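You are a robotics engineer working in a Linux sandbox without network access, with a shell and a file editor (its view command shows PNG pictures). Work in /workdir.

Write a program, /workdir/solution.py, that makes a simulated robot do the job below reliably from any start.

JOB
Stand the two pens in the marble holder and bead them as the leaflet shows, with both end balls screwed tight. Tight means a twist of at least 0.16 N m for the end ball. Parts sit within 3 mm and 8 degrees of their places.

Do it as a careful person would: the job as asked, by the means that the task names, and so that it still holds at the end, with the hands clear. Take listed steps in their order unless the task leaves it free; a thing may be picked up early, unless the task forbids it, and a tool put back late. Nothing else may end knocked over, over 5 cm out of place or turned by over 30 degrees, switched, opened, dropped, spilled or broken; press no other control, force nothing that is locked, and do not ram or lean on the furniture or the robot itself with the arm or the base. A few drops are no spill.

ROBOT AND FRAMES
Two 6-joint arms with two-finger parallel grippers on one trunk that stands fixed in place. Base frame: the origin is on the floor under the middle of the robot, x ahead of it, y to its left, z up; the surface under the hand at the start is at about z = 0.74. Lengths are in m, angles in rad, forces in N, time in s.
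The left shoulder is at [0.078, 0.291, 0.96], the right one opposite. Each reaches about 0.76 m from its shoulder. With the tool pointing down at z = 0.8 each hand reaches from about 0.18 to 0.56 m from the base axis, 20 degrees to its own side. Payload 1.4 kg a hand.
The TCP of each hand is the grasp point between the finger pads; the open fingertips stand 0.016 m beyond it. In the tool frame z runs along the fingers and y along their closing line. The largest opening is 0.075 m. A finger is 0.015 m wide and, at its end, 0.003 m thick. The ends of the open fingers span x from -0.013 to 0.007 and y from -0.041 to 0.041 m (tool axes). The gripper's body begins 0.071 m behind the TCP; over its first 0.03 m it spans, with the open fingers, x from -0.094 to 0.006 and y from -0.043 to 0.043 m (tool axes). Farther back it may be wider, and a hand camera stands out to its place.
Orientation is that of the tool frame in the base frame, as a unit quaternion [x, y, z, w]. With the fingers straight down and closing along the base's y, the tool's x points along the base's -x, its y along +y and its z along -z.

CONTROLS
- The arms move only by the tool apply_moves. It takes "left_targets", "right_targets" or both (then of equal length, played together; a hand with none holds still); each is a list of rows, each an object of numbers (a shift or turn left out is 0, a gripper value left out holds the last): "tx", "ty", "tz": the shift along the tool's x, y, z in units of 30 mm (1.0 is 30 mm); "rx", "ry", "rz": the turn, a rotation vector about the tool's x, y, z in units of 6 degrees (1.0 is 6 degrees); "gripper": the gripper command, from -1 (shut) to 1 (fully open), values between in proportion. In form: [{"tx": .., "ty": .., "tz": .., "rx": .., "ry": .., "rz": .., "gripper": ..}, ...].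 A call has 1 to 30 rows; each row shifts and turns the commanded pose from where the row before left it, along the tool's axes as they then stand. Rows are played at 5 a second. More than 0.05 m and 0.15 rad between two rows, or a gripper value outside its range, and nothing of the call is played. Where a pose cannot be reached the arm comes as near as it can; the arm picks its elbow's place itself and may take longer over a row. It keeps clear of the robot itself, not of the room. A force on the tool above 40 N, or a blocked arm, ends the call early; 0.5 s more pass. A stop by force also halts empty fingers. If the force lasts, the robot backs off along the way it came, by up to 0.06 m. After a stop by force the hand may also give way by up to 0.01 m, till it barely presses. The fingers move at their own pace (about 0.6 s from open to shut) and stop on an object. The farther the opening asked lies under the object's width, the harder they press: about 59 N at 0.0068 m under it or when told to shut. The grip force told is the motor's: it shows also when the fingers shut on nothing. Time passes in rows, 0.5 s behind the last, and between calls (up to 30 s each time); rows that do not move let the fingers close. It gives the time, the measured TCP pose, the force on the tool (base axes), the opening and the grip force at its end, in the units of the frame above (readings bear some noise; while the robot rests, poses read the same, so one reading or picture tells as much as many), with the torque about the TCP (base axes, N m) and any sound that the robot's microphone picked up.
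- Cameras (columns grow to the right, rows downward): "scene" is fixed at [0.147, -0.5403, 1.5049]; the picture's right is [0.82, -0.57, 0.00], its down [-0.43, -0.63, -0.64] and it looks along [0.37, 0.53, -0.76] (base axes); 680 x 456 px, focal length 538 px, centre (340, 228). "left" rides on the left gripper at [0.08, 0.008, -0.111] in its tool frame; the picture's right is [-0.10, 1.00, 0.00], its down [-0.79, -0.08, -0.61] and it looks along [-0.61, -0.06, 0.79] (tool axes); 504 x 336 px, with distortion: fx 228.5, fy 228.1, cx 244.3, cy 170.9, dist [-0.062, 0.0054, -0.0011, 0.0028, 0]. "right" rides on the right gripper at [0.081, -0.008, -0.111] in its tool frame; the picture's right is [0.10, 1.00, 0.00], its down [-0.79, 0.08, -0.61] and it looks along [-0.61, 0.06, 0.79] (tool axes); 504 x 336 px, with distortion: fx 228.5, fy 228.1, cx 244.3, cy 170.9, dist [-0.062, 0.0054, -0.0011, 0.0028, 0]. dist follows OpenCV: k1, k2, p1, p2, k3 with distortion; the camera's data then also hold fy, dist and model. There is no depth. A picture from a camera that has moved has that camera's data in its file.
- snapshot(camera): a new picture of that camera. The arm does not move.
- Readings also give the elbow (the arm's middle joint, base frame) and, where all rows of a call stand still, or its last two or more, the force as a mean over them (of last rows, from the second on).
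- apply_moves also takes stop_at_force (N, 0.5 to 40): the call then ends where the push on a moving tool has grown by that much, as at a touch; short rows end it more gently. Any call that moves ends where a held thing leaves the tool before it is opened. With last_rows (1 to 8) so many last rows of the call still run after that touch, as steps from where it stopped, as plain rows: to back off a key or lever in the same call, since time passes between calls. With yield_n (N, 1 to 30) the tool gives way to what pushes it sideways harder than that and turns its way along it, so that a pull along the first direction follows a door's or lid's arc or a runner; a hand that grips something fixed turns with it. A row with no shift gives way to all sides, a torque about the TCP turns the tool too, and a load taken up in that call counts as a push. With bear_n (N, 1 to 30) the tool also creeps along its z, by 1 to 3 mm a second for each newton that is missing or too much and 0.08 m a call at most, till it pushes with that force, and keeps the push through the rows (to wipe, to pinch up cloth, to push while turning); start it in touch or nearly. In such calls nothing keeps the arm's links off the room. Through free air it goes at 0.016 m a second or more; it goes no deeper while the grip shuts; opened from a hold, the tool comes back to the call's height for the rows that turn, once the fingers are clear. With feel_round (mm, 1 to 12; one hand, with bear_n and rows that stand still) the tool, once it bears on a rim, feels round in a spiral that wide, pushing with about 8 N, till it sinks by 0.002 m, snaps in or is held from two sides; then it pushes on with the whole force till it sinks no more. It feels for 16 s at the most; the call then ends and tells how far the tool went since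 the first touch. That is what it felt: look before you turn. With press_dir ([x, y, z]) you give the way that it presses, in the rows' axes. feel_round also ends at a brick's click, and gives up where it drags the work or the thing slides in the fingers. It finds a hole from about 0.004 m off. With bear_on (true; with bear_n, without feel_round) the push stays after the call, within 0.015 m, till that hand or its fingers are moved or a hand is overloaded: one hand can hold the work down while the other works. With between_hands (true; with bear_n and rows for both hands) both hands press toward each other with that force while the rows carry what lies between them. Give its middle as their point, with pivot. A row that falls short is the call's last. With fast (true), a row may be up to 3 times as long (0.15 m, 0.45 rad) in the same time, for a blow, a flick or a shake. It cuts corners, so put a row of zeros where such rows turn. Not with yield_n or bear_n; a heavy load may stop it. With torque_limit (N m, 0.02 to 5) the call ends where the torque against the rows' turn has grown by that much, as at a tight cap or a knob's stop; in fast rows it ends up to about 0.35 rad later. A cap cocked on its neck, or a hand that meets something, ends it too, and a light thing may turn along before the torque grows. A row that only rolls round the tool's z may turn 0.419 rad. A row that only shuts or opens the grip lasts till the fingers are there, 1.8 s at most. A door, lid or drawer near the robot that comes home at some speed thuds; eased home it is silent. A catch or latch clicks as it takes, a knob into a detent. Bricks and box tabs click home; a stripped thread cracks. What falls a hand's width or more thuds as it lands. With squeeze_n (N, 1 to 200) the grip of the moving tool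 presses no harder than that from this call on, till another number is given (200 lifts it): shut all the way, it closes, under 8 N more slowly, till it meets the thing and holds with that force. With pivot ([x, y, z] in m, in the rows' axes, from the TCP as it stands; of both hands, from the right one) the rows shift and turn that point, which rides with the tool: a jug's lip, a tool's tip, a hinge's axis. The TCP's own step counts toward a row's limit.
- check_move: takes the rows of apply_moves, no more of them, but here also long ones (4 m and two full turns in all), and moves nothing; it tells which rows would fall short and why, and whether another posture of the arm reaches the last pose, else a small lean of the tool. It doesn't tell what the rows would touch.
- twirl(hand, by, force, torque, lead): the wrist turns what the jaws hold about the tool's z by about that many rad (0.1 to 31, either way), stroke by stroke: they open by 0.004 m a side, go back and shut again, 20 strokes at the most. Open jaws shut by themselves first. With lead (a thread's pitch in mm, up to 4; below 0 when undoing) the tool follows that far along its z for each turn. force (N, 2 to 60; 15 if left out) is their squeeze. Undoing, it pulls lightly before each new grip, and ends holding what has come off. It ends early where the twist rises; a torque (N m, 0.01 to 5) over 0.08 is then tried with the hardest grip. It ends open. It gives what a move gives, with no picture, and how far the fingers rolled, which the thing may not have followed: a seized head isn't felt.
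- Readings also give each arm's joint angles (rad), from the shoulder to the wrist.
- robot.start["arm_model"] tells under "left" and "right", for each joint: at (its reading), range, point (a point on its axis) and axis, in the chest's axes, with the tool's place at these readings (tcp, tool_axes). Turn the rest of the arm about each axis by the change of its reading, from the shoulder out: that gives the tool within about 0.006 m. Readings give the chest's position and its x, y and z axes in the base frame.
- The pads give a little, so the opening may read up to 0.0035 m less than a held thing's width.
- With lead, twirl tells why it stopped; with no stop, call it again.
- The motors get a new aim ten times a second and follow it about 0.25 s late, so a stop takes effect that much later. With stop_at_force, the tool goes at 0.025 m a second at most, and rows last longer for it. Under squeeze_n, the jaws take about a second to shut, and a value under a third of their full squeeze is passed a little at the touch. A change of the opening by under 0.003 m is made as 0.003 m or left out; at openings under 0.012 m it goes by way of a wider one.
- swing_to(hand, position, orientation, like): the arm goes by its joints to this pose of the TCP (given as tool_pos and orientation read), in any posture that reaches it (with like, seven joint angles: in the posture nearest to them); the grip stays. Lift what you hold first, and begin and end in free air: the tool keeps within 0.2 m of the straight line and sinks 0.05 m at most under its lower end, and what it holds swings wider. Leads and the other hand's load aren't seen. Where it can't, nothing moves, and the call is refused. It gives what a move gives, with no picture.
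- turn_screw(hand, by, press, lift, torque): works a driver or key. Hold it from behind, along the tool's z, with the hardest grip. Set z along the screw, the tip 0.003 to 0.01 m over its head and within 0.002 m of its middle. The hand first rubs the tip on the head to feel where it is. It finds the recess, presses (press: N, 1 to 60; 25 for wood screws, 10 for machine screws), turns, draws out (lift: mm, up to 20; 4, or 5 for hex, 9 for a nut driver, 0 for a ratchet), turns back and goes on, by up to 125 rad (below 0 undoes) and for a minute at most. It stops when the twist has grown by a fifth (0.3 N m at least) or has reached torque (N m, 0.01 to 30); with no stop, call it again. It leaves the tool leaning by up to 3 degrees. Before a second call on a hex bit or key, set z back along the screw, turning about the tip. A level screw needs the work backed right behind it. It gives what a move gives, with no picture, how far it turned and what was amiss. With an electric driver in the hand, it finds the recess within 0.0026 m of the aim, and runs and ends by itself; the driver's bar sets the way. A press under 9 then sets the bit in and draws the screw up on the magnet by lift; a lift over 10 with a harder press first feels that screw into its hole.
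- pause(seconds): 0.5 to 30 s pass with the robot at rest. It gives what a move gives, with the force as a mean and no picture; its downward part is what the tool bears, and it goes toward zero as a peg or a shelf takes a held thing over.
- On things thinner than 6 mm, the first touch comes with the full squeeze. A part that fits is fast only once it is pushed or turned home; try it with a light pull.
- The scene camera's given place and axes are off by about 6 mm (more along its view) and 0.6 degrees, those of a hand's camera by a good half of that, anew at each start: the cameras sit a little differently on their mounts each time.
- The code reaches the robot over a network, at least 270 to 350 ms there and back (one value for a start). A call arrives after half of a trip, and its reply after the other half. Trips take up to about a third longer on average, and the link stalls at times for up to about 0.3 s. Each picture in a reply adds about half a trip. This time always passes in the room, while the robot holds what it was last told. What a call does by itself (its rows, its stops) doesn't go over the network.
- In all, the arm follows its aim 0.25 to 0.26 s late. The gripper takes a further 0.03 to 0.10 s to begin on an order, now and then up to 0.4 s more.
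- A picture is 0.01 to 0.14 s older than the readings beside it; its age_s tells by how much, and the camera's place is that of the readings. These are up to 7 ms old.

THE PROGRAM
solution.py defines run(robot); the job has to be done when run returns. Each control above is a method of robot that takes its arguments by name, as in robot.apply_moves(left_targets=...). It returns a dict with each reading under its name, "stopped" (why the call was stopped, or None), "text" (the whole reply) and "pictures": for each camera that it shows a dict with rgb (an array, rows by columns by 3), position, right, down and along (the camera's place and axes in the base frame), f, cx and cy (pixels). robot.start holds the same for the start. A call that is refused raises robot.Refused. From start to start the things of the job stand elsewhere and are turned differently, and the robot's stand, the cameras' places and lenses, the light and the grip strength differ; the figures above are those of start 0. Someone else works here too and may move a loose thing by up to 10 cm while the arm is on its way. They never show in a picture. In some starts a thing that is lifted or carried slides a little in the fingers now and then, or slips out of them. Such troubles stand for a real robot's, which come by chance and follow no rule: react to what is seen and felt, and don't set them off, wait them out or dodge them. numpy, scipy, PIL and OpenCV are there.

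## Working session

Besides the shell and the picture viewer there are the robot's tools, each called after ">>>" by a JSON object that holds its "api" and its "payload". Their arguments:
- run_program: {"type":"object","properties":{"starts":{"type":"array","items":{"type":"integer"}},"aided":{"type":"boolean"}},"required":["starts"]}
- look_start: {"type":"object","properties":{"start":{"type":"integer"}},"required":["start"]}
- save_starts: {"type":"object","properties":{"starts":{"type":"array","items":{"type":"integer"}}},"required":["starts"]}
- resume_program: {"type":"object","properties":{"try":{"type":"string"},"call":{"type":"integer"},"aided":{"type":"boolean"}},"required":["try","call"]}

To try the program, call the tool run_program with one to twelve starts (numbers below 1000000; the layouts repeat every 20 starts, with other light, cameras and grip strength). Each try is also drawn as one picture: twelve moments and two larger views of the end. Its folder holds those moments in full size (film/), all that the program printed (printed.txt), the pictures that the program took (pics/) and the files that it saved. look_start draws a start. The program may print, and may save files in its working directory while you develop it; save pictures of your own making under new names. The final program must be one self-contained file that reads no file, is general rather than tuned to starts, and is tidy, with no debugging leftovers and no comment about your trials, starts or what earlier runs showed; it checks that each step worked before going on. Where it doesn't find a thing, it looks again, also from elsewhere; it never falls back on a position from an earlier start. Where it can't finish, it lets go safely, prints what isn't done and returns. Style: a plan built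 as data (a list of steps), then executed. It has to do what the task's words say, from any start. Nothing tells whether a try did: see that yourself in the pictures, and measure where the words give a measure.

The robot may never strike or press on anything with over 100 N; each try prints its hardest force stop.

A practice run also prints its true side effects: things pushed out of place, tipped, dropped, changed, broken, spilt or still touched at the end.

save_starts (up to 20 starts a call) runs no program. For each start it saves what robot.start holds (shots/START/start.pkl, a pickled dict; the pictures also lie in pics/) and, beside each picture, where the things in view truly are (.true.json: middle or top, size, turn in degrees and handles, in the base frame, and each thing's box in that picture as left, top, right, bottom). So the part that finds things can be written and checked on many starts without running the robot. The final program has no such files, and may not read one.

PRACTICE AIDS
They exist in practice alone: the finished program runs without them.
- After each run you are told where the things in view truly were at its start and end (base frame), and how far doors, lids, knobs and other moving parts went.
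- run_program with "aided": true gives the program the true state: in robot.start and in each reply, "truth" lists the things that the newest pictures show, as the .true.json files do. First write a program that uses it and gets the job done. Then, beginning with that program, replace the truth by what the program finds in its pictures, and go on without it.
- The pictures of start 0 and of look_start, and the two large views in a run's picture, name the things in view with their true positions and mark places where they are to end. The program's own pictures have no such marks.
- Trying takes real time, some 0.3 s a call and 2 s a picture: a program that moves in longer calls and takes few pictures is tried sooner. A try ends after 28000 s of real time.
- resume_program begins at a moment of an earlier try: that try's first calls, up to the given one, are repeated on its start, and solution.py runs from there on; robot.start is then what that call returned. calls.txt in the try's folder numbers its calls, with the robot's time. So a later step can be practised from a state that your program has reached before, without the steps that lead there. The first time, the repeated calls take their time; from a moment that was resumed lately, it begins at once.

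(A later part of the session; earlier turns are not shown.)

```bash
cd /workdir; sed -n 1,290p src/p4_scene.py
```

```text
# ----------------------------------------------------------------------------------------------
# The things on the table
# ----------------------------------------------------------------------------------------------

@dataclass
class Kind:
    """A kind of bead: its profile (height and radius in mm, about its middle) and its tone."""
    profile: list
    tone: tuple
    wanted: int
    mirrored: bool = True

    def __post_init__(self):
        self.profile = np.array(self.profile + [(-h, r) for h, r in self.profile] * self.mirrored) / 1000
        self.foot, self.width = -self.profile[:, 0].min(), 2 * self.profile[:, 1].max() + 0.0006
        self.height = np.ptp(self.profile[:, 0])

    def rest_height(self, axis):
        """How high above the floor the middle lies when the axis points this way."""
        rise = axis[..., 2:]
        return (np.sqrt(np.maximum(1 - rise**2, 0)) * (self.profile[:, 1] + 0.0003)
                - rise * self.profile[:, 0]).max(-1)


ROUND = [(8, 4), (6, 6.4), (3, 8.4), (0, 8.7)]
HEXAGON = [(8, 4.3), (3, 9.1)]
DISC = [(4, 6.3), (2, 8.2), (0, 8.4)]
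BALL = [(7.2 * np.sin(a), 7.2 * np.cos(a)) for a in degrees_from(-15, 90, 15)] + [(-10.5, 3.7)]
KINDS = {
    "pink round": Kind(ROUND, (0.28, 0.22, 0.01), 2),
    "white disc": Kind(DISC, (-0.10, 0.14, 0.17), 2),
    "green melon": Kind([(8, 4), (6, 7.2), (3, 9.2), (0, 9.6)], (-0.25, -0.16, -0.02), 1),
    "teal round": Kind(ROUND, (-0.81, 0.03, -0.14), 1),
    "yellow hexagon": Kind(HEXAGON, (0.07, -0.59, 0.01), 1),
    "brown barrel": Kind([(8, 5.4), (4, 7.1), (0, 7.6)], (0.34, -0.29, -0.26), 1),
    "orange hexagon": Kind(HEXAGON, (0.40, -0.39, -0.07), 1),
    "end ball": Kind(BALL, (0.19, -0.47, -0.17), 2, mirrored=False),
    "red hexagon": Kind(HEXAGON, (1.08, 0.19, -0.26), 1),
    "blue round": Kind(ROUND, (-0.34, 0.51, -0.17), 1),
    "black disc": Kind(DISC, (0.0, 0.10, -0.35), 1),
}
WHITE, GREY = ((-0.12, 0.16, 0.10), (0.09, 0.10, 0.10)), ((-0.12, 0.24, -0.10), (0.09, 0.12, 0.12))
STEEL = np.array([-0.5, 0.87, 0.0])
PEN_TONES = {"gold": ((0.15, -0.55, -0.12), (0.14, 0.18, 0.25)),
             "purple": ((0.22, 0.52, -0.13), (0.2, 0.2, 0.25))}

HOLDER_HALF, HOLDER_TOP, HOLE_OFFSET, HOLE_RADIUS = (0.065, 0.03, 0.028), 0.796, 0.035, 0.006
BOARD_HALF, BOARD_TOP, PEG_SHOULDER, PEG_TOP = (0.115, 0.052, 0.005), 0.75, 0.755, 0.762
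PEGS = np.stack(grid([-0.09, -0.03, 0.03, 0.09], [-0.028, 0.028], [0.0]), -1)
LEAFLET_HALF, LEAFLET_LEAN = (0.002, 0.21, 0.15), np.radians(26.5)
REST_HEIGHT, KIT_HEIGHT, KIT_BEGINS = 0.015, 0.07, -0.3

# Along a pen, from its middle towards the rod's end.
PEN_TIP, CONE_END, COLLAR, ROD_END = -0.081, -0.067, 0.009, 0.081
BALL_LOOSE, BALL_TIGHT, THREAD_TURNS = 0.0865, 0.0835, 6.0
BARREL_RADIUS, ROD_RADIUS = 0.0055, 0.0015
ON_REST, ON_TABLE, STANDING = 0.758, TABLE + BARREL_RADIUS, 0.827


@dataclass(eq=False)
class Bead:
    """A loose bead or end ball. Its axis runs through the hole; a ball's points away from the collar."""
    name: str
    mark: Mark
    axis: np.ndarray = field(default_factory=UP.copy)

    @property
    def kind(self):
        return KINDS[self.name]

    @property
    def middle(self):
        return self.mark.place

    def boxes(self):
        return [Box(self.middle, (0, 0, 0), radius=self.kind.width / 2)]


@dataclass(eq=False)
class Pen:
    """A pen. Its axis points to the rod's end; once it stands, it has a hole and takes beads."""
    name: str
    middle: np.ndarray
    axis: np.ndarray
    hole: int = None
    beads: list = field(default_factory=list)
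    turns: float = 0.0

    def at(self, along):
        return self.middle + along * self.axis

    def stack_top(self):
        return COLLAR + sum(KINDS[name].height for name in self.beads if name != "end ball")

    def seats(self):
        """How far along the pen the middle of each of its beads lies."""
        kinds = [KINDS[name] for name in self.beads]
        middles = COLLAR + np.cumsum([kind.height for kind in kinds]) - [kind.foot for kind in kinds]
        ball = np.interp(self.turns, [0, THREAD_TURNS], [BALL_LOOSE, BALL_TIGHT])
        return [ball if name == "end ball" else middle for name, middle in zip(self.beads, middles)]

    def lowering(self, name):
        """How far past the rod's end a bead's foot is brought before it is let go."""
        return 0.005 if name == "end ball" else min(0.028, ROD_END - self.stack_top() - 0.003)

    def boxes(self):
        parts = [(PEN_TIP + 0.005, COLLAR - 0.003, BARREL_RADIUS), (COLLAR, ROD_END, 0.003)]
        parts += [(COLLAR + 0.008, self.stack_top() - 0.006, 0.0105)] * bool(self.beads)
        parts += [(ROD_END, ROD_END + 0.006, 0.009)] * ("end ball" in self.beads)
        return [Box(self.at((low + high) / 2), (0, 0, abs(high - low) / 2), frame_along(self.axis), radius)
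                for low, high, radius in parts]

    def stations(self):
        """Where along the pen its outline can be seen, with the radius there."""
        first = HOLDER_TOP - STANDING if self.hole else PEN_TIP
        along = np.arange(first + 0.002, (COLLAR if "end ball" in self.beads else ROD_END) - 0.001, 0.002)
        along = along[(along < COLLAR - 0.001) | (along > self.stack_top() + 0.002)]
        radius = np.interp(along, [PEN_TIP, CONE_END, COLLAR, COLLAR + 0.0001],
                           [0.001, BARREL_RADIUS, BARREL_RADIUS, ROD_RADIUS])
        return (np.r_[along, np.add.outer(self.seats(), [-0.001, 0, 0.001]).ravel()],
                np.r_[radius, np.repeat([KINDS[name].profile[:, 1].max() for name in self.beads], 3)])


def pen_outline(stations, middles, axes, eye):
    """Points and normals of a pen's outline, for one or many poses."""
    along, radius = (np.tile(values, 2)[:, None] for values in stations)
    side = unit(np.cross(axes, eye - middles))[..., None, :] * np.repeat([1, -1], len(along) // 2)[:, None]
    return middles[..., None, :] + along * axes[..., None, :] + radius * side, side


def rectangle_outline(half_x, half_y, height):
    points = [[x, y, height] for y in (half_y, -half_y) for x in np.linspace(-0.9, 0.9, 14) * half_x]
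    points += [[x, y, height] for x in (half_x, -half_x) for y in np.linspace(-0.8, 0.8, 7) * half_y]
    return np.array(points), np.repeat([[0, 1, 0], [0, -1, 0], [1, 0, 0], [-1, 0, 0]], [14, 14, 7, 7], 0)


def placed(*outlines):
    """A function that gives the points and normals of outlines for poses (x, y and yaw)."""
    points, normals = (np.vstack(part) for part in zip(*outlines))

    def at_poses(poses, _eye):
        axes = np.swapaxes(turn(poses[..., 2:] * UP), -1, -2)
        return (poses * [1, 1, 0])[..., None, :] + points @ axes, normals @ axes
    return at_poses


HOLDER_OUTLINE = placed(rectangle_outline(*HOLDER_HALF[:2], HOLDER_TOP), *(
    (HOLE_RADIUS * circle(12) + [x, 0, HOLDER_TOP], circle(12)) for x in (HOLE_OFFSET, -HOLE_OFFSET)))
BOARD_OUTLINE = placed(rectangle_outline(*BOARD_HALF[:2], BOARD_TOP))
LEAFLET_OUTLINE = placed(
    (np.linspace([0, -0.2, TABLE], [0, 0.2, TABLE], 40), np.tile([-1, 0, 0], (40, 1))),
    *((np.linspace([0, y, TABLE], [0.1 * np.tan(LEAFLET_LEAN), y, TABLE + 0.1], 10), np.tile([0, y, 0], (10, 1)))
      for y in (LEAFLET_HALF[1], -LEAFLET_HALF[1])))


def fit_outline(views, outline, start, steps, screens=(), first=2, paired=False):
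    """The pose at which outline(poses, eye) fits the pictures best, and how well it does."""
    shown = [(view, view.shows(outline(np.array(start), view.eye)[0], screens)) for view in views]
    shown = [(view, seen) for view, seen in shown if seen.mean() > 0.2]
    if not shown:
        return np.array(start), 0.0
    best = start
    for gap, scale, reach in ((1.5, 1.0, first), (1.0, 0.3, 2)):
        best, fit = climb(lambda poses: sum(edge_score(view, *outline(poses, view.eye), gap, seen, paired)
                                            for view, seen in shown), best, np.multiply(steps, scale), 2, reach)
    return best, fit / sum(seen.mean() for _, seen in shown)


def box_round(patch, height):
    """The smallest box of a given height that stands on the table round a patch of points."""
    middle, size, angle = cv2.minAreaRect(patch)
    return Box(np.r_[middle, TABLE], np.r_[np.divide(size, 2), height], turn(np.radians(angle) * UP))


def tone_miss(tones, kind):
    """How unlike a kind these tones are, in standard deviations."""
    spread = np.r_[0.05 + 0.12 * np.abs(kind.tone[:2]), 0.06]
    return norm((tones - kind.tone) / spread)


class Scene:
    """What is where, as far as the pictures have shown it."""

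    def __init__(self, calibration):
        self.calibration = calibration
        self.holder = self.leaflet = self.table = None
        self.boards, self.kit, self.beads, self.pens = [], [], [], {}
        self.decoys, self.keep_out = [], []

    def holder_pose(self):
        return np.r_[self.holder.middle[:2], heading_of(self.holder.axes[:, 0])]

    def hole(self, side):
        return self.holder.middle + self.holder.axes @ [side * HOLE_OFFSET, 0, HOLDER_HALF[2]]

    def set_holder(self, pose):
        """Put the holder, and with it the pens that stand in it, at x, y and yaw."""
        self.holder = Box(np.r_[pose[:2], HOLDER_TOP - HOLDER_HALF[2]], HOLDER_HALF, turn(pose[2] * UP))
        for pen in self.pens.values():
            if pen.hole:
                pen.middle, pen.axis = self.hole(pen.hole) + (STANDING - HOLDER_TOP) * UP, UP.copy()

    def obstacles(self, *but):
        things = [thing for thing in self.beads + list(self.pens.values()) if thing not in but]
        pegs = [Box(board.middle + board.axes @ peg, (0, 0, PEG_TOP - board.middle[2] - 0.003), radius=0.003)
                for board in self.boards for peg in PEGS]
        return ([box for box in (self.holder, self.leaflet) if box and box not in but] + self.boards + pegs
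                + self.kit + self.keep_out + [box for thing in things for box in thing.boxes()])

    @contextmanager
    def without(self, bead):
        """The scene as it will be once a bead has been picked up."""
        beads, self.beads = self.beads, [other for other in self.beads if other is not bead]
        try:
            yield
        finally:
            self.beads = beads

    @contextmanager
    def finished(self, pose):
        """The scene as it will be with both pens standing beaded, and the holder at this pose."""
        holder, pens = self.holder, self.pens
        self.pens = {name: Pen(name, UP, UP, hole, ["pink round"] * 4 + ["end ball"])
                     for name, hole in zip(PEN_TONES, (1, -1))}
        self.set_holder(pose)
        try:
            yield
        finally:
            self.holder, self.pens = holder, pens

    def screens(self, *but):
        """The boxes that may hide something lying on the table."""
        return [box for box in (self.holder, self.leaflet) if box] + [
            box for pen in self.pens.values() if pen.hole and pen not in but for box in pen.boxes()]

    def floor_at(self, point):
        """The height on which a bead at this place rests."""
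        for board in self.boards:
            local = (point - board.middle) @ board.axes * [1, 1, 0]
            if (np.abs(local) - BOARD_HALF < 0.004).all():
                return PEG_SHOULDER if norm(PEGS - local).min() < 0.008 else BOARD_TOP
        return TABLE

    def find_holder(self, views, area=WORK_AREA):
        """Look for the holder's white top with its two dark holes."""
        points = area_grid(HOLDER_TOP, area)
        tones = tone_map(views, points)
        dent = np.clip(tones[..., 2] - cv2.medianBlur(np.ascontiguousarray(tones[..., 2]), 5)
                       + tones[..., 2] - cv2.GaussianBlur(tones[..., 2], (0, 0), 5), -0.2, 0)
        template = frame_template(*HOLDER_HALF[:2], 0.005) + [(1, 0, 0, *HOLDER_HALF[:2])] + [
            (-0.5, x, 0, 0.004, 0.004) for x in (HOLE_OFFSET, -HOLE_OFFSET)]
        yaws = degrees_from(-90, 85, 5) + (self.holder_pose()[2] if self.holder else 0)
        fits = [fit_outline(views, HOLDER_OUTLINE, np.r_[place[:2], yaw], [0.002, 0.002, 0.03])
                for place, yaw, _ in matches(likeness(tones, *WHITE) + 4 * dent, points, template, yaws, 4)]
        pose, fit = max(fits, key=lambda fit: fit[1])
        note("holder", pose, *[f[1] for f in fits])
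        if fit > 0.25:
            self.set_holder(pose)
        return fit > 0.25

    def track_holder(self, views):
        """Where the pictures show the holder, or None if it is not where it was."""
        start = self.holder_pose()
        screens = [box for pen in self.pens.values() if pen.hole for box in pen.boxes()[1:]]
        pose, fit = fit_outline(views, HOLDER_OUTLINE, start, [0.0012, 0.0012, 0.015], screens, 3)
        note("track", (pose - start) * 1e3, fit)
        return pose if fit > 0.2 else None

    def find_furnishing(self, views):
        """The leaflet, the boards, the table's edge and other kit: what is only to be avoided."""
        points = area_grid(BOARD_TOP)
        tones = tone_map(views, points, self.screens())
        template = [(1, 0.012, 0, 0.012, 0.21), (-1, -0.012, 0, 0.012, 0.21),
                    (-0.3, 0.01, 0.235, 0.01, 0.015), (-0.3, 0.01, -0.235, 0.01, 0.015)]
        foot, yaw, score = matches(likeness(tones, *WHITE), points, template, degrees_from(-45, 45, 1.5))[0]
        if score > 0.25:
            pose, fit = fit_outline(views, LEAFLET_OUTLINE, np.r_[foot[:2] + 0.01 * level(yaw)[:2], yaw],
                                  [0.002, 0.004, 0.01], self.screens(), 3)
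            note("leaflet", turn(-yaw*UP)@(pose-foot), pose[2]-yaw, fit)
            axes = turn(pose[2] * UP) @ turn([0, LEAFLET_LEAN, 0])
            self.leaflet = Box(np.r_[pose[:2], TABLE] + axes @ (LEAFLET_HALF * np.array([1, 0, 1])),
                               LEAFLET_HALF, axes)
        self.find_boards(views, tones, points)
        wood = (norm(tones[..., :2]) < 0.08) & (tones[..., 2] > -0.2) & tones.any(-1)
        self.table = box_round(np.vstack(patches(smoothed(wood, cv2.MORPH_OPEN, 7), points, 0.006)), 0.1)
        coloured = (norm(tones[..., :2]) > 0.16) & (norm(tones[..., :2] - GREY[0][:2]) > 0.2)
        coloured &= self.on_table(points, 0.01) & (self.leaflet_gap(points) > 0.03)
        for board in self.boards:
```

```bash
cd /workdir; sed -n 290,570p src/p4_scene.py
```

```text
        for board in self.boards:
            coloured &= board.distance(points) > 0.002
        coloured = smoothed(smoothed(coloured, cv2.MORPH_OPEN, 3), cv2.MORPH_CLOSE, 5)
        self.kit = [box_round(patch, KIT_HEIGHT) for patch in patches(coloured, points, 0.0015)
                    if patch[:, 1].min() < KIT_BEGINS]
        self.kit += [box_round(patch, REST_HEIGHT) for patch in patches(
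            smoothed(coloured, cv2.MORPH_OPEN, 13), points, 0.0015) if patch[:, 1].min() > KIT_BEGINS]

    def find_boards(self, views, tones, points):
        self.boards = []
        for place, yaw, score in matches(likeness(tones, *GREY), points, frame_template(*BOARD_HALF[:2], 0.005),
                                         degrees_from(-90, 88, 2), 6):
            if score > 0.2 and len(self.boards) < 2 and all(b.distance(place) > 0.05 for b in self.boards):
                pose, fit = fit_outline(views, BOARD_OUTLINE, np.r_[place[:2], yaw], [0.002, 0.002, 0.02],
                                   self.screens(), 3)
                note("board", (pose-place), pose[2]-yaw, fit)
                self.boards.append(Box(np.r_[pose[:2], BOARD_TOP - BOARD_HALF[2]], BOARD_HALF, turn(pose[2] * UP)))

    def on_table(self, points, margin):
        return self.table.distance(points) < -margin

    def leaflet_gap(self, points):
        """How far in front of the leaflet, or beside it, the points lie."""
        if not self.leaflet:
            return np.inf
        local = (points - self.leaflet.middle) @ self.leaflet.axes
        return np.maximum(-local[..., 0], np.abs(local[..., 1]) - LEAFLET_HALF[1])

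    def find_pen(self, name, views, area=WORK_AREA, known=None):
        """Look for a pen that lies on the rest or on the table. Its axis may be known from before."""
        template = [(1, 0, 0, 0.032, 0.004), (-0.5, 0, 0.012, 0.032, 0.003), (-0.5, 0, -0.012, 0.032, 0.003)]
        found = []
        for height in (ON_REST, ON_TABLE):
            points = area_grid(height, area)
            evidence = likeness(tone_map(views, points, self.screens()), *PEN_TONES[name])
            if height == ON_TABLE:
                for box in self.kit:
                    evidence[box.distance(points) < 0] = 0
            place, yaw, score = matches(evidence, points, template, degrees_from(0, 175, 5))[0]
            if score > 0.15:
                pens = [Pen(name, place + 0.033 * level(way), level(way)) for way in (yaw, yaw + np.pi)]
                fits = [self.fit_pen(pen, views, 0.005) for pen in pens]
                ratings = [fit + self.rod_fit(pen, views) + 0.05 * (known is not None and known @ pen.axis > 0.9)
                           for fit, pen in zip(fits, pens)]
                pen = pens[np.argmax(ratings)]
                found.append((self.fit_pen(pen, views, 0.005) * self.barrel_tint(pen, views), pen))
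                note(name, height, score, np.array(fits), np.array(ratings), self.barrel_tint(pen, views), pen.middle)
        rating, pen = max(found, key=lambda option: option[0], default=(0, None))
        if rating > 0.19:
            self.pens[name] = pen
        return rating > 0.19

    def fit_pen(self, pen, views, step):
        """Fit a lying pen's place and heading to the pictures, and tell how well they fit."""
        start, yaw, stations = pen.middle, heading_of(pen.axis), pen.stations()
        axes = turn(yaw * UP)

        def pose_of(changes):
            return start + (changes * [1, 1, 0]) @ axes.T, level(yaw + changes[..., 2])

        change, fit = fit_outline(views, lambda changes, eye: pen_outline(stations, *pose_of(changes), eye),
                                  np.zeros(3), [step, 0.0015, 0.025], self.screens(), 3, True)
        pen.middle, pen.axis = pose_of(change)
        return fit

    def rod_fit(self, pen, views):
        """How clearly the pictures show a lying pen's rod as a thin grey line. This tells its ends apart."""
        rod, total, count = pen.at(np.linspace(COLLAR + 0.018, ROD_END - 0.003, 30)[:, None]), 0, 10
        for view in views:
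            side = unit(np.cross(pen.axis, view.eye - pen.middle)) * (ROD_RADIUS + 2 * PIXEL * norm(view.eye - pen.middle))
            left, middle, right = (pick_pixels(view.sharp, view.project(rod + k * side)) for k in (-1, 0, 1))
            ridge = np.maximum(np.minimum((middle - left) @ STEEL, (middle - right) @ STEEL) - 0.01, 0)
            seen = view.shows(rod, self.screens())
            total, count = total + (seen * ridge / (ridge + 0.04)).sum(), count + seen.sum()
        return total / count

    def barrel_tint(self, pen, views):
        """The share of a lying pen's barrel that has the pen's tint."""
        line = pen.at(np.linspace(CONE_END + 0.003, COLLAR - 0.003, 20)[:, None])
        seen = np.array([view.shows(line, self.screens()) for view in views])
        return (seen & [has_tint(view, line, PEN_TONES[pen.name][0]) for view in views]).sum() / (seen.sum() + 1)

    def find_beads(self, views, names, area=WORK_AREA):
        """Look for beads of these kinds, apart from those already known."""
        taken = [box for thing in self.beads + list(self.pens.values()) for box in thing.boxes()]
        taken += [Box(box.middle, box.half, box.axes, 0.015) for box in self.kit if box.half[2] == KIT_HEIGHT]
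        taken += self.decoys
        blobs = []
        for height in (TABLE + 0.0085, BOARD_TOP + 0.01):
            blobs += [blob for blob in zip(*shared_blobs(views, area_grid(height, area), self.screens()))
                      if min((box.distance(blob[0]) for box in taken), default=1) > 0.004]
        blobs.sort(key=lambda blob: -blob[2])
        blobs = [blob for i, blob in enumerate(blobs) if self.on_table(blob[0], -0.01)
                 and all(norm((blob[0] - other[0])[:2]) > 0.014 for other in blobs[:i])]
        places, tones, strengths = (np.reshape([blob[k] for blob in blobs], shape)
                                    for k, shape in enumerate([(-1, 3), (-1, 3), -1]))
        usual = np.array([0.33 * norm(np.array(KINDS[name].tone)) for name in names])[:, None]
        cost = np.array([tone_miss(tones, KINDS[name])**2 for name in names]).reshape(len(names), -1)
        cost = cost + 3 * np.maximum(np.log(usual / strengths), 0)**2
        note("beads", [(name, np.sort(row)[:3].round(1).tolist()) for name, row in zip(names, cost)])
        for row, column in zip(*linear_sum_assignment(np.c_[cost, np.full((len(names),) * 2, 16)])):
            if column < len(blobs):
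                self.add_bead(names[row], places[column])
                for view in views:
                    self.sight(view, self.beads[-1], 0.006)

    def add_bead(self, name, place):
        self.beads.append(Bead(name, self.new_mark(np.r_[place[:2], self.floor_at(place) + KINDS[name].foot])))
        return self.beads[-1]

    def new_mark(self, place):
        self.calibration.marks.append(Mark(place, place, (0.004, 0.004, 0.0008)))
        return self.calibration.marks[-1]

    def fit_axis(self, bead, views):
        """Fit a lying bead's axis to close pictures. Gives middle, axis and the lead of 'upright'."""
        kind, floor = bead.kind, self.floor_at(bead.middle)
        screens = self.screens() + self.boards

        def pose_of(poses):
            axes = np.sin(poses[..., 2:3]) * level(poses[..., 3]) + np.cos(poses[..., 2:3]) * UP
            return np.concatenate([poses[..., :2], floor + kind.rest_height(axes)[..., None]], -1), axes

        def score(poses):
            middles, axes = pose_of(poses)
            total = 0
            for view in views:
                toward = unit(view.eye - bead.middle)
                points, normals = solid_outline(kind.profile, axes, toward, 24)
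                seen = view.shows(bead.middle + solid_outline(kind.profile, UP, toward, 24)[0], screens)
                total += edge_score(view, middles[:, None] + points, normals, 1.2, seen)
                if kind.mirrored and seen.mean() > 0.6:
                    total += 0.25 * hole_score(view, middles, axes, kind)
            return total / len(views)

        shifts = np.stack(grid(*[np.arange(-0.003, 0.0035, 0.001)] * 2), -1) + bead.middle[:2]
        fits = []
        for low, high in ((0, 0), (0.55, 1.57) if kind.mirrored else (1.55, 1.9)):
            tilts, ways = grid(np.arange(low, high + 0.01, 0.25), degrees_from(0, 350, 12) * bool(high))
            starts = np.unique(np.c_[tilts, ways], axis=0)
            starts = np.c_[np.repeat(shifts, len(starts), 0), np.tile(starts, (len(shifts), 1))]
            scores = np.concatenate([score(part) for part in np.array_split(starts, len(starts) // 500 + 1)])
            fits.append(climb(lambda poses: score(poses) - (poses[:, 2] < low) - (poses[:, 2] > high),
                              starts[np.argmax(scores)], [0.0005, 0.0005, 0.12, 0.1], 3, 1))
        lead = fits[0][1] - fits[1][1]
        return *pose_of(fits[int(lead < 0)][0]), lead

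    def sight(self, view, bead, search):
        """Measure a lying bead in a picture for the calibration. Gives a point on the ray, or None."""
        toward, distance = unit(view.eye - bead.middle), norm(view.eye - bead.middle)
        if toward[2] < 0.1 or distance > 0.55 or not view.shows(bead.middle):
            return None
        outline = solid_outline(bead.kind.profile, bead.axis, toward)
        screens = self.screens() + [other.boxes()[0] for other in self.beads
                                    if other is not bead and norm(other.middle - bead.middle) < 0.06
                                    and norm(view.eye - other.middle) < distance]
        seen = view.shows(bead.middle + 1.15 * outline[0], screens)
        if seen.mean() < 0.7:
            return None
        found, fit = measure(view, bead.middle, outline, search, seen / seen.mean())
        share = tint_share(view, found + 0.6 * outline[0][seen], bead.kind)
        if fit < 0.25 or share < 0.5:
            return None
        bead.mark.sightings.append((view, view.ray_to(found), 0.4))
        return found


def sideways(view, point):
    """The level direction across the line of sight."""
    return unit(np.cross(UP, point - view.eye))


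def fit_lean(view, pen, along, screens, reach):
    """How far across the line of sight a point of an upright pen truly lies, and the fit."""
    stations, side = pen.stations(), sideways(view, pen.middle)
    points, normals = pen_outline(stations, pen.middle, pen.axis, view.eye)
    levers = np.tile(stations[0] - along, 2)
    share = np.stack([1 - levers / levers[0], levers / levers[0]])
    shifts, fit = fit_outline([view], lambda shifts, _: (points + (shifts @ share)[..., None] * side, normals),
                              np.zeros(2), [0.0006, 0.0006], screens, int(reach / 0.0006), True)
    return shifts[0], fit


def fit_held_pen(view, name, spot, axis, hinge):
    """The axis of a pen that may have turned between the pads about the gripped spot, and the fit."""
    stations, side = Pen(name, spot, axis).stations(), np.cross(hinge, axis)
    barrel = np.linspace(CONE_END, COLLAR - 0.008, 20)[:, None]

    def score(changes):
        axes = turn(changes[:, :1] * hinge) @ axis
        middles = spot + changes[:, 1:] * side - PEN_GRIP * axes
        points, normals = pen_outline(stations, middles, axes, view.eye)
        tones = pick_pixels(view.sharp, view.project(middles[:, None] + barrel * axes[:, None]))
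        return (edge_score(view, points, normals, 1.5, view.shows(points), True)
                + 0.3 * likeness(tones[..., :2], *np.array(PEN_TONES[name])[:, :2]).mean(-1))

    options = np.stack(grid(degrees_from(-60, 60, 0.6), np.arange(-0.004, 0.0045, 0.001)), -1)
    start = options[np.argmax(np.concatenate([score(part) for part in np.array_split(options, 8)]))]
    change, fit = climb(score, start, [0.005, 0.0005], 1)
    return turn(change[0] * hinge) @ axis, fit


def fingers_hide(arm, eye, points):
    """Whether one of an arm's fingers is between the eye and points that lie between its pads."""
    tcp, axes = arm.pose()
    eye, points = (eye - tcp) @ axes, (points - tcp) @ axes
    hidden = np.zeros(len(points), bool)
    for plane in np.sign(eye[1]) * (arm.width / 2 + np.array([0.0, 0.004])) if abs(eye[1]) > 0.02 else ():
        x, _, z = (points + ((plane - points[:, 1]) / (eye[1] - points[:, 1]))[:, None] * (eye - points)).T
        hidden |= (z < 0.0165) & (x < 0.007) & (x > -0.008 - 0.65 * (0.016 - z))
    return hidden


def fit_bead(view, name, middle, axis, search, hand=None):
    """Where across the line of sight a bead near this place lies, or None. A hand may be holding it."""
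    points, normals = solid_outline(KINDS[name].profile, axis, unit(view.eye - middle))
    seen = ~fingers_hide(hand, view.eye, middle + points) if hand else view.shows(middle + points)
    if seen.mean() < 0.3:
        return None
    found, fit = measure(view, middle, (points, normals), search, seen / seen.mean())
    inner = found + 0.7 * points[seen]
    share = tint_share(view, inner[~fingers_hide(hand, view.eye, inner)] if hand else inner, KINDS[name])
    note("bead", name, view.arm.name, seen.mean(), fit, share, (found - middle) * 1e3)
    return found if fit > 0.25 and share > 0.4 else None


def hole_score(view, middles, axes, kind):
    """How much darker than all round it the mouth of a bead's hole is, for many poses."""
    facing = dot(axes, unit(view.eye - middles))
    outward = axes * np.sign(facing)[..., None]
    first = unit(np.cross(outward, [0.3, 0.5, 0.01]))
    ring = circle(8)[:, :2] @ np.stack([first, np.cross(outward, first)], -2)
    mouths = (middles + (kind.foot - 0.0004) * outward)[..., None, :]
    around, inside = (pick_pixels(view.sharp, view.project(points))[..., 2] for points in (
        mouths + 0.0042 * ring - 0.0008 * outward[..., None, :], mouths + 0.0008 * ring))
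    contrast = np.sort(around, -1)[..., 1:4].mean(-1) - inside.mean(-1)
    return np.maximum(contrast / (np.abs(contrast) + 0.1), -0.3) * np.clip(np.abs(facing) / 0.25 - 0.5, 0, 1)


def has_tint(view, points, tone):
    """Which of these points have the tint of a tone, in light or in shade."""
    tints, tint = pick_pixels(view.sharp, view.project(points))[..., :2], np.array(tone[:2])
    along = np.clip(tints @ tint / (tint @ tint), 0.55, 1.8)[..., None] * tint
    return norm(tints - along) < 0.1 + 0.25 * norm(along)


def tint_share(view, points, kind):
    return has_tint(view, points, kind.tone).sum() / max(len(points), 1)


def pen_tints(view, pen, screens, reach=0.006):
    """For a standing pen's barrel and each of its beads: the share of it that has the right tint.

    The pen is shifted to where that fits best. Parts that are hidden get NaN.
    """
    side, toward = sideways(view, pen.middle), unit(view.eye - pen.middle)
    up = unit(np.cross(toward, side)) * np.sign(np.cross(toward, side)[2])
    front = unit(toward * [1, 1, 0])
    parts = [(-0.008, 0.012, BARREL_RADIUS, PEN_TONES[pen.name][0])]
    parts += [(seat, 0.35 * KINDS[name].foot, KINDS[name].width / 2, KINDS[name].tone)
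              for name, seat in zip(pen.beads, pen.seats())]
    across, along = (values[:, None] for values in grid(np.linspace(-0.5, 0.5, 5), np.linspace(-1, 1, 3)))
    shifts = np.stack(grid(np.arange(-reach, reach + 1e-4, 0.001), np.arange(-0.004, 0.0041, 0.001)), -1) @ [side, up]
    shares = np.full((len(parts), len(shifts)), np.nan)
    for share, (middle, half, radius, tone) in zip(shares, parts):
        points = pen.at(middle + half * along) + radius * (across * side + 0.9 * front)
        seen = view.shows(points, screens)
        if seen.mean() > 0.5:
            share[:] = has_tint(view, points[seen] + shifts[:, None], tone).mean(-1)
    return shares[:, np.argmax(np.nansum(shares, 0) - 10 * norm(shifts))]


def note(*words):
    pass
```

```bash
cd /workdir; cat src/p5_plan.py
```

```text
# ----------------------------------------------------------------------------------------------
# Choosing poses
# ----------------------------------------------------------------------------------------------

HEADINGS, PITCHES = degrees_from(-180, 170, 10), degrees_from(-35, 50, 5)
ROD_IN_SIGHT = np.radians(-11)  # at a lower pitch, a held bead hides the rod from the hand's camera

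# Poses of the left hand (x, y, z, then heading, pitch and roll in degrees); the right one mirrors them.
PARKED = (0.27, 0.40, 1.05, 10, 30, 0)
SURVEY = [(0.39, 0.29, 0.95, 5, 22, 0), (0.39, 0.32, 0.94, -70, 20, -5), (0.42, 0.08, 0.93, -105, 0, 15),
          (0.38, -0.04, 0.93, -45, 10, 0), (0.38, -0.02, 0.95, 0, 25, -5), (0.21, -0.07, 0.92, 10, 5, 5),
          (0.23, 0.13, 0.98, 10, 25, -5), (0.35, 0.12, 0.92, 55, -10, -20), (0.28, 0.07, 0.92, 5, 35, -20),
          (0.30, 0.28, 0.92, -45, -10, 25)]
UNKNOWN_TABLE = Box(np.array([0.5, 0.0, TABLE]), (0.35, 0.6, 0.12))

HOVER, NEAR = 0.06, 0.022
PEN_GRIP, PEN_OPENING, PEN_PITCHES = 0.033, 0.024, degrees_from(65, 85, 10)
PEN_HANG = PEN_GRIP - PEN_TIP
NOMINAL_SPOT = np.array([0.0, 0.0, 0.011])
BALL_SPOT, BALL_OPENING = np.array([-0.001, 0.0, 0.009]), 0.027
BARREL_SPOT, BARREL_OPENING, HOLD_PITCHES = np.array([-0.001, 0.0, 0.0115]), 0.026, degrees_from(66, 74, 4)
LONGEST_STROKE, SHORTEST_STROKE = np.radians(130), np.radians(35)
HANDY, HOLDER_SHIFT = np.array([0.34, 0.0, TABLE]), 0.035


def posture(arm, x, y, z, heading, pitch, roll):
    axes = attitude(*np.radians([-arm.side * heading, pitch, -arm.side * roll]))
    return arm.joints_for(np.array([x, -arm.side * y, z]), axes)[0]


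def rises(*heights):
    return np.array(heights)[:, None, None] * UP


def approach(axes, length):
    """Shifts of a tool from where it grips back along its fingers."""
    return -np.array([0, 0.002, length / 2, length])[:, None, None] * axes[..., 2]


def bead_spot(pitch, height, shift):
    """Where in the tool frame to hold a bead whose middle is that high above the fingers' floor."""
    x = -0.001 + 0.003 * np.sin(pitch) + shift
    corner = np.where(pitch > 0, 0.006, -0.007)
    depth = (height - 0.0018 - (corner - x) * np.sin(pitch)) / np.cos(pitch)
    return np.stack([x, 0 * x, 0.016 - np.minimum(depth, 0.007)], -1)


def barrel_grip(pitch):
    """Where along a standing pen to hold it, so that the fingers stay under the lowest bead."""
    return -0.017 + 0.043 * (pitch - HOLD_PITCHES[0])


def bead_opening(name):
    return KINDS[name].width + 0.009


def upright_attitudes(axes, axis):
    """The tool attitudes in which a thing, gripped with these axes, has its axis upright."""
    lean = np.cross(axis, UP)
    righted = turn(unit(lean) * np.arctan2(norm(lean), axis[2])) @ axes
    return turn(HEADINGS[:, None] * UP) @ righted


def pen_rating(axes, ways):
    """A held pen is best watched along the closing line of the fingers, and a little from above."""
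    return 3 * dot(ways, np.cross(axes[:, 1], UP))**2 + 3 * (ways[:, 2] - 0.45)**2


def bead_rating(axes, ways):
    """A held bead is best watched from the side and a little from the front, past the finger."""
    ahead = np.cross(axes[:, 1], UP)
    azimuth = np.arccos(np.clip(dot(unit(ways * [1, 1, 0]), ahead), -1, 1))
    return 2 * np.minimum((azimuth - 0.95)**2, 0.15 + (azimuth - 1.9)**2) + 3 * (ways[:, 2] - 0.15)**2


def longest_run(flags):
    """The first index and the length of the longest unbroken run of true flags."""
    edges = np.flatnonzero(np.diff(np.r_[0, flags, 0])).reshape(-1, 2)
    return max(((first, last - first) for first, last in edges), key=lambda run: run[1], default=(0, 0))


@dataclass
class Grasp:
    """How an arm takes a thing: the tool's axes, the gripped spot in the tool frame, the opening."""
    arm: Arm
    axes: np.ndarray
    spot: np.ndarray
    opening: float
    cost: float

    def tool_at(self, point):
        """Where the TCP is when the gripped spot is at this point."""
        return point - self.axes @ self.spot


@dataclass
class Screwing:
    """One hand's hold on a pen's barrel, and the stroke of the other one on the end ball."""
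    hold: Grasp
    turner: Arm
    pitch: float
    headings: np.ndarray
    cost: float


@dataclass
class HolderShift:
    """A grasp, whose spot is the holder's middle, and the pose to which the holder is to be drawn."""
    grasp: Grasp
    pose: np.ndarray
    cost: float


def cheapest(options):
    """The option that costs least, or None if none can be done."""
    return min((option for option in options if np.isfinite(option.cost)),
               key=lambda option: option.cost, default=None)


class Planner:
    """Tries out many poses of a hand and picks those with most room to limits and obstacles."""

    def __init__(self, motion, scene):
        self.motion, self.scene, self.arms = motion, scene, motion.arms
        self.shunned = {arm: [] for arm in self.arms}

    def costs(self, arm, points, axes, shifts, opening, obstacles):
        """For each tool pose a cost, infinite if it can't be taken at all of the shifts.

        The first shift may nearly touch; room at the second is rewarded. The other arm is parked.
        Postures like those in which something has just gone wrong cost more.
        """
        q, slack = arm.joints_for(points + shifts, axes)
        slack, other = slack.min(0), self.motion.other(arm)
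        cost = np.full(len(axes), np.inf)
        free = np.flatnonzero(slack > 0.06)
        for part in np.array_split(free, len(free) // 60 + 1) if len(free) else ():
            room = arm.clearance(q[:, part], opening, obstacles)
            own = arm.self_clearance(q[:, part], opening, other, posture(other, *PARKED)).min(0)
            cost[part] = np.where((room.min(0) > 0.0005) & (own > 0.002),
                                  2 * np.maximum(0.35 - slack[part], 0) + 20 * np.maximum(0.015 - own, 0)
                                  + 150 * np.maximum(0.006 - room[1], 0), np.inf)
        return cost + sum(0.6 * np.exp(-(norm(q[0] - bad) / 0.4)**2) for bad in self.shunned[arm])

    def table_grasps(self, arm, bead, place):
        """Grasps for a bead at a place, each with the index of its pitch."""
        heading, index, shift = grid(HEADINGS + heading_of(bead.axis), range(len(PITCHES)), [0, -0.0035, 0.0025])
        pitch = PITCHES[index]
        axes, opening = attitude(heading, pitch), bead_opening(bead.name)
        spots = bead_spot(pitch, place[2] - min(self.scene.floor_at(place), BOARD_TOP), shift)
        cost = np.where(spots[:, 2] < 0.0148, 0, np.inf)
        for tried in (shift == 0, shift != 0):
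            tried &= np.isfinite(cost)
            cost[tried] = self.costs(arm, place - dot(axes, spots[:, None])[tried], axes[tried],
                                     rises(0, 0.005, NEAR, HOVER), opening + 0.001, self.scene.obstacles(bead))
            if np.isfinite(cost[tried]).sum() > 60:
                cost[shift != 0] = np.inf
        cost += 100 * np.maximum(spots[:, 2] - 0.012, 0) + 0.4 * (pitch - 0.3)**2 + 200 * np.abs(shift)
        return [(Grasp(arm, axes[i], spots[i], opening, cost[i]), index[i]) for i in np.flatnonzero(np.isfinite(cost))]

    def threading_costs(self, arm, pen, name, axes, spot=NOMINAL_SPOT):
        """The costs of tool attitudes for lowering a bead onto a standing pen."""
        top = pen.at(ROD_END) + KINDS[name].foot * UP
        depth = pen.lowering(name)
        return self.costs(arm, top - axes @ spot, axes, rises(-depth, 0.002 - depth, 0.0, 0.03),
                          bead_opening(name), self.scene.obstacles(pen))

    def threading_pitches(self, pen, name):
        """For each arm and pitch, the cost of threading; less where there is a choice of headings."""
        costs = {}
        for arm in self.arms:
            cost = self.threading_costs(arm, pen, name, attitude(*grid(HEADINGS, PITCHES)))
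            cost = np.sort(cost.reshape(len(HEADINGS), -1), 0)
            costs[arm] = np.where(PITCHES > ROD_IN_SIGHT, cost[0] + 0.1 * np.minimum(cost[1:8], 1).sum(0), np.inf)
        return costs

    def bead_grasp(self, bead, place, threading):
        """A grasp of an upright bead with which it can be threaded, given the costs of that."""
        return cheapest(replace(grasp, cost=grasp.cost + later[index])
                        for arm, later in threading.items() if np.isfinite(later).any()
                        for grasp, index in self.table_grasps(arm, bead, place))

    def free_places(self, near, room, but):
        """Places on the bare table with room round them, handiest first."""
        points = area_grid(TABLE, np.array([[0.26, -0.3], [0.5, 0.3]]), 0.02).reshape(-1, 3)
        gap = np.min([box.distance(points + 0.008 * UP) for box in self.scene.obstacles(but)], 0)
        cost = norm((points - HANDY) * [2, 1, 1]) + 0.3 * norm(points - near) - 3 * np.minimum(gap, 0.06)
        free = self.scene.on_table(points, 0.06) & (gap > room)
        return points[free][np.argsort(cost[free])]

    def transfer(self, bead, threading):
        """How to pick a bead up and where and how to set it down so that it is easier to thread.

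        If it can't be stood upright in one go, it is laid so that this can be done next.
        """
        picks = [grasp for arm in self.arms for grasp, _ in self.table_grasps(arm, bead, bead.middle)]
        upright, best = replace(bead, axis=UP), (np.inf,)
        with self.scene.without(bead):
            for spot in self.free_places(bead.middle, 0.025, None)[:48:4] if picks else ():
                place = spot + (bead.kind.foot + 0.001) * UP
                later = self.bead_grasp(upright, place, threading)
                for arm in self.arms if later else ():
                    own = [grasp for grasp in picks if grasp.arm is arm]
                    puts = [grasp for grasp, _ in self.table_grasps(arm, upright, place)] if own else []
                    if puts:
                        best = min(best, self.best_pair(bead, own, puts, place, later.cost), key=lambda b: b[0])
                if best[0] < 1.5:
                    break
        return best[1:] if np.isfinite(best[0]) else None

    @staticmethod
    def best_pair(bead, picks, puts, place, later):
        """The pick and the put, out of these, that leave a bead most nearly upright."""
        held = np.array([bead.axis @ grasp.axes for grasp in picks])
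        axes = np.einsum("pij,gj->gpi", np.array([grasp.axes for grasp in puts]), held)
        tilt = np.arccos(np.clip(np.abs(axes[..., 2]) if bead.kind.mirrored else axes[..., 2], -1, 1))
        crosswise = np.abs(np.cross(unit((place - picks[0].arm.base) * [1, 1, 0]), axes)[..., 2])
        cost = np.where(tilt < 0.22, 4 * tilt, 5 + 2 * crosswise + 8 * np.abs(tilt - np.arccos(bead.axis[2])))
        cost += np.add.outer([grasp.cost for grasp in picks], [grasp.cost for grasp in puts]) / 2 + later / 2
        i, k = np.unravel_index(np.argmin(cost), cost.shape)
        return cost[i, k], picks[i], puts[k], place

    def pen_grasps(self, arm, pen):
        """Grasps of a lying pen's rod, with which it stands upright at one of the pens' pitches."""
        spin, pitch, depth = grid(HEADINGS, PEN_PITCHES, [0.011, 0.007, 0.003])
        axes = frame_along(pen.axis) @ attitude(spin, pitch)
        spots = np.stack([-0.001 + 0 * depth, 0 * depth, 0.016 - depth], -1)
        cost = self.costs(arm, pen.at(PEN_GRIP) - dot(axes, spots[:, None]), axes,
                          rises(0, 0.005, NEAR, HOVER), PEN_OPENING, self.scene.obstacles(pen))
        cost += 60 * (0.011 - depth) + np.abs(axes[:, 2, 1]) + np.abs(pitch - PEN_PITCHES[1])
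        return [(Grasp(arm, axes[i], spots[i], PEN_OPENING, cost[i]), pitch[i])
                for i in np.flatnonzero(np.isfinite(cost))]

    def insertion_costs(self, arm, hole, axes, spot=NOMINAL_SPOT):
        """The costs of tool attitudes for standing a pen in a hole and drawing the hand back."""
        grip = self.scene.hole(hole) + (STANDING + PEN_GRIP - HOLDER_TOP) * UP
        shifts = np.concatenate([approach(axes, 0.03), np.broadcast_to(rises(0.075), (1, len(axes), 3))])
        return self.costs(arm, grip - axes @ spot, axes, shifts, PEN_OPENING, self.scene.obstacles())

    def pen_grasp(self, pen, hole):
        options = []
        for arm in self.arms:
            later = self.insertion_costs(arm, hole, attitude(*grid(HEADINGS, PEN_PITCHES)))
            later = dict(zip(PEN_PITCHES, later.reshape(len(HEADINGS), -1).min(0)))
            options += [replace(grasp, cost=grasp.cost + later[pitch]) for grasp, pitch in self.pen_grasps(arm, pen)]
        return cheapest(options)

    def screwing(self, pen):
        """The hold on a standing pen's barrel that leaves the other hand the longest stroke."""
        options, obstacles = [], self.scene.obstacles(pen)
        headings, pitches = degrees_from(-180, 175, 5), degrees_from(0, 60, 10)
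        turning, (heading, slope) = attitude(*grid(headings, pitches)), grid(HEADINGS, HOLD_PITCHES)
        holding, along = attitude(heading, slope), barrel_grip(slope)
        ball, barrel = pen.at(BALL_LOOSE) - turning @ BALL_SPOT, pen.at(along[:, None]) - holding @ BARREL_SPOT
        for arm in self.arms:
            other = self.motion.other(arm)
            holds = self.costs(other, barrel, holding, approach(holding, 0.045), BARREL_OPENING, obstacles)
            holds += 3 * (HOLD_PITCHES.max() - slope)
            turns = self.costs(arm, ball, turning, rises(-0.004, -0.002, 0.03), BALL_OPENING, obstacles)
            able = np.flatnonzero(turns < 0.9)
            q = arm.joints_for(ball[able], turning[able])[0]
            for i in np.argsort(holds)[:min(30, np.isfinite(holds).sum()) if len(able) else 0]:
                free = np.zeros(len(turning), bool)
                free[able] = arm.self_clearance(q, BALL_OPENING, other, other.joints_for(barrel[i], holding[i])[0],
                                                2 * BARREL_RADIUS) > 0.001
                for pitch, flags in zip(pitches, free.reshape(len(headings), -1).T):
                    first, count = longest_run(flags)
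                    spare = max(count - 1 - int(LONGEST_STROKE / np.radians(5)), 0)
                    stroke = headings[first + spare // 2:first + count - (spare + 1) // 2][::-1]
                    if count and np.ptp(stroke) > SHORTEST_STROKE:
                        options.append(Screwing(Grasp(other, holding[i], BARREL_SPOT, BARREL_OPENING, 0), arm, pitch,
                                                stroke, holds[i] + 0.5 * pitch + 3 / np.ptp(stroke) - 0.02 * spare))
        return cheapest(options)

    def screwing_cost(self, pose):
        """How hard it will be to screw on both end balls with the holder at this pose."""
        with self.scene.finished(pose):
            return max(plan.cost if plan else np.inf for plan in map(self.screwing, self.scene.pens.values()))

    def holder_shift(self):
        """A grasp across the holder and a pose close by at which the hands get at the pens better."""
        scene, now = self.scene, self.scene.holder_pose()
        obstacles = scene.obstacles(scene.holder, *(pen for pen in scene.pens.values() if pen.hole))
        side, pitch, along = grid([0, np.pi], degrees_from(-20, 70, 10), [0, -0.025, 0.025, -0.05, 0.05])
        axes = attitude(now[2] + side, pitch)
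        spots = 0.01 * UP + along[:, None] * level(now[2])
        foot = np.stack(grid(np.linspace(-1, 1, 14), np.linspace(-1, 1, 7), [0]), -1) * HOLDER_HALF
        options = []
        for way, spin in zip(*grid(degrees_from(-60, 60, 30), degrees_from(-22, 22, 22))):
            shift = HOLDER_SHIFT * level(heading_of(HANDY - scene.holder.middle) + way)
            pose = now + np.r_[shift[:2], spin]
            swept = np.vstack([(now + share * (pose - now)) * [1, 1, 0] + [0, 0, TABLE + 0.008]
                               + foot @ turn((now[2] + share * spin) * UP).T for share in (0.5, 1)])
            if min(box.distance(swept).min() for box in obstacles) < 0.006 or not scene.on_table(swept, 0).all():
                continue
            later, change = self.screwing_cost(pose), turn(spin * UP)
            for arm in self.arms:
                cost = later + 10 * np.abs(along) + 0.4 * (pitch - 0.3)**2 + sum(
                    self.costs(arm, scene.holder.middle + moved + spots @ skew.T, skew @ axes,
                               rises(0, 0.005, NEAR, HOVER), FULLY_OPEN, scene.obstacles(scene.holder)) / 2
                    for moved, skew in ((0, np.eye(3)), (shift, change)))
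                i = np.argmin(cost)
                options.append(HolderShift(Grasp(arm, axes[i], -spots[i] @ axes[i], FULLY_OPEN, 0), pose, cost[i]))
        return cheapest(options)

    def viewpoints(self, arm, target, distances, pitches, ups, sides):
        """Free postures whose camera shows a target that far above the picture's middle, and their eyes."""
        heading, pitch, distance, up, side = grid(degrees_from(-150, 150, 15), np.radians(pitches), distances,
                                                  np.radians(ups), np.radians(sides))
        wanted = (up > 0.1) | (np.abs(side) < 0.2)
        axes, rays = attitude(heading, pitch)[wanted], unit(np.c_[np.tan(side), -np.tan(up), 1 + 0 * up])[wanted]
        point, lens = arm.mount()
        eyes = target - dot(axes, (rays @ lens.T)[:, None]) * distance[wanted, None]
        q, slack = arm.joints_for(eyes - axes @ point, axes)
        free = np.flatnonzero(slack > 0.12)
        obstacles = self.scene.obstacles()
        free = free[arm.clearance(q[free], FULLY_OPEN, obstacles) > 0.018] if len(free) else free
        return q[free], eyes[free]

    def outlooks(self, target, distance, elevation, earlier, screens):
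        """Arms and postures for a look down at a target from a side not yet tried, best first."""
        options = []
        for arm in self.arms:
            q, eyes = self.viewpoints(arm, target, distance * np.array([1, 1.25, 1.6, 2.1]),
                                      [-25, -10, 5, 20, 35, 50], [10, 24], [-22, 0, 22])
            ways = unit(eyes - target)
            cost = (2 * np.log(norm(eyes - target) / distance) + 2 * (np.arcsin(ways[:, 2]) - elevation)**2
                    + 0.1 * norm(q - arm.q) + sum(2 * np.exp(-norm(ways - way) / 0.5) for way in earlier)
                    + 2 * bool(len(arm.load)))
            for box in screens:
                cost += 10 * box.hides(target + 0.004 * UP, eyes)
            other = self.motion.other(arm)
            best = np.argsort(cost)[:40]
            best = best[arm.self_clearance(q[best], FULLY_OPEN, other, posture(other, *PARKED)) > 0.01]
            options += [(cost[i], arm, q[i]) for i in best[:3]]
        return [option[1:] for option in sorted(options, key=lambda option: option[0])]

    def watched(self, grasp, attitudes, costs, place, target, rating):
        """The best attitude for holding a thing at a place, and some postures for watching the target.

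        rating(axes, ways) tells how badly a hand in that attitude is seen from those directions.
        """
        arm, other = grasp.arm, self.motion.other(grasp.arm)
        q, eyes = self.viewpoints(other, target, [0.18, 0.2, 0.23, 0.27, 0.32], range(0, 81, 10), [3, 12], [-5, 5])
        ways = unit(eyes - target)
        in_line = np.abs(unit(ways * [1, 1, 0]) @ self.scene.holder.axes[:, 0]) > 0.93
        plain = 8 * (norm(eyes - target) - 0.18) + in_line + sum(
            3 * box.hides(target, eyes) for box in self.scene.screens() if box.distance(target) > 0.02)
        options = []
        for i in np.argsort(costs)[:np.isfinite(costs).sum()]:
            working = place - attitudes[i] @ grasp.spot + rises(-0.035, -0.012, 0.01, 0.03)[:, 0]
            working = arm.joints_for(working, attitudes[i])[0]
            cost = costs[i] + plain + rating(attitudes[i], ways)
            middles, radii = arm.balls(arm.true_chain(working.mean(0)), arm.width)
            for middle, radius in zip(middles[radii > 0.0105], radii[radii > 0.0105]):
                cost += 5 * Box(middle, (0, 0, 0), radius=0.8 * radius).hides(target, eyes)
            options.append((costs[i] + 9, i, []))
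            order = np.argsort(cost)[:np.count_nonzero(cost < min(options)[0] + 0.3)]
            for part in np.array_split(order, len(order) // 60 + 1) if len(order) else ():
                free = part[np.min([other.self_clearance(q[part], FULLY_OPEN, arm, at) for at in working], 0) > 0.01]
                if len(free):
                    options.append((cost[free[0]], i, free[:4]))
                    break
        if not options:
            raise Trouble(f"the {arm.name} hand cannot get there the way it holds the part")
        _, best, posts = min(options)
        note("watched", _, costs[best], np.degrees(heading_of(attitudes[best][:, 1])) - 90, len(posts))
        return attitudes[best], q[posts]
```

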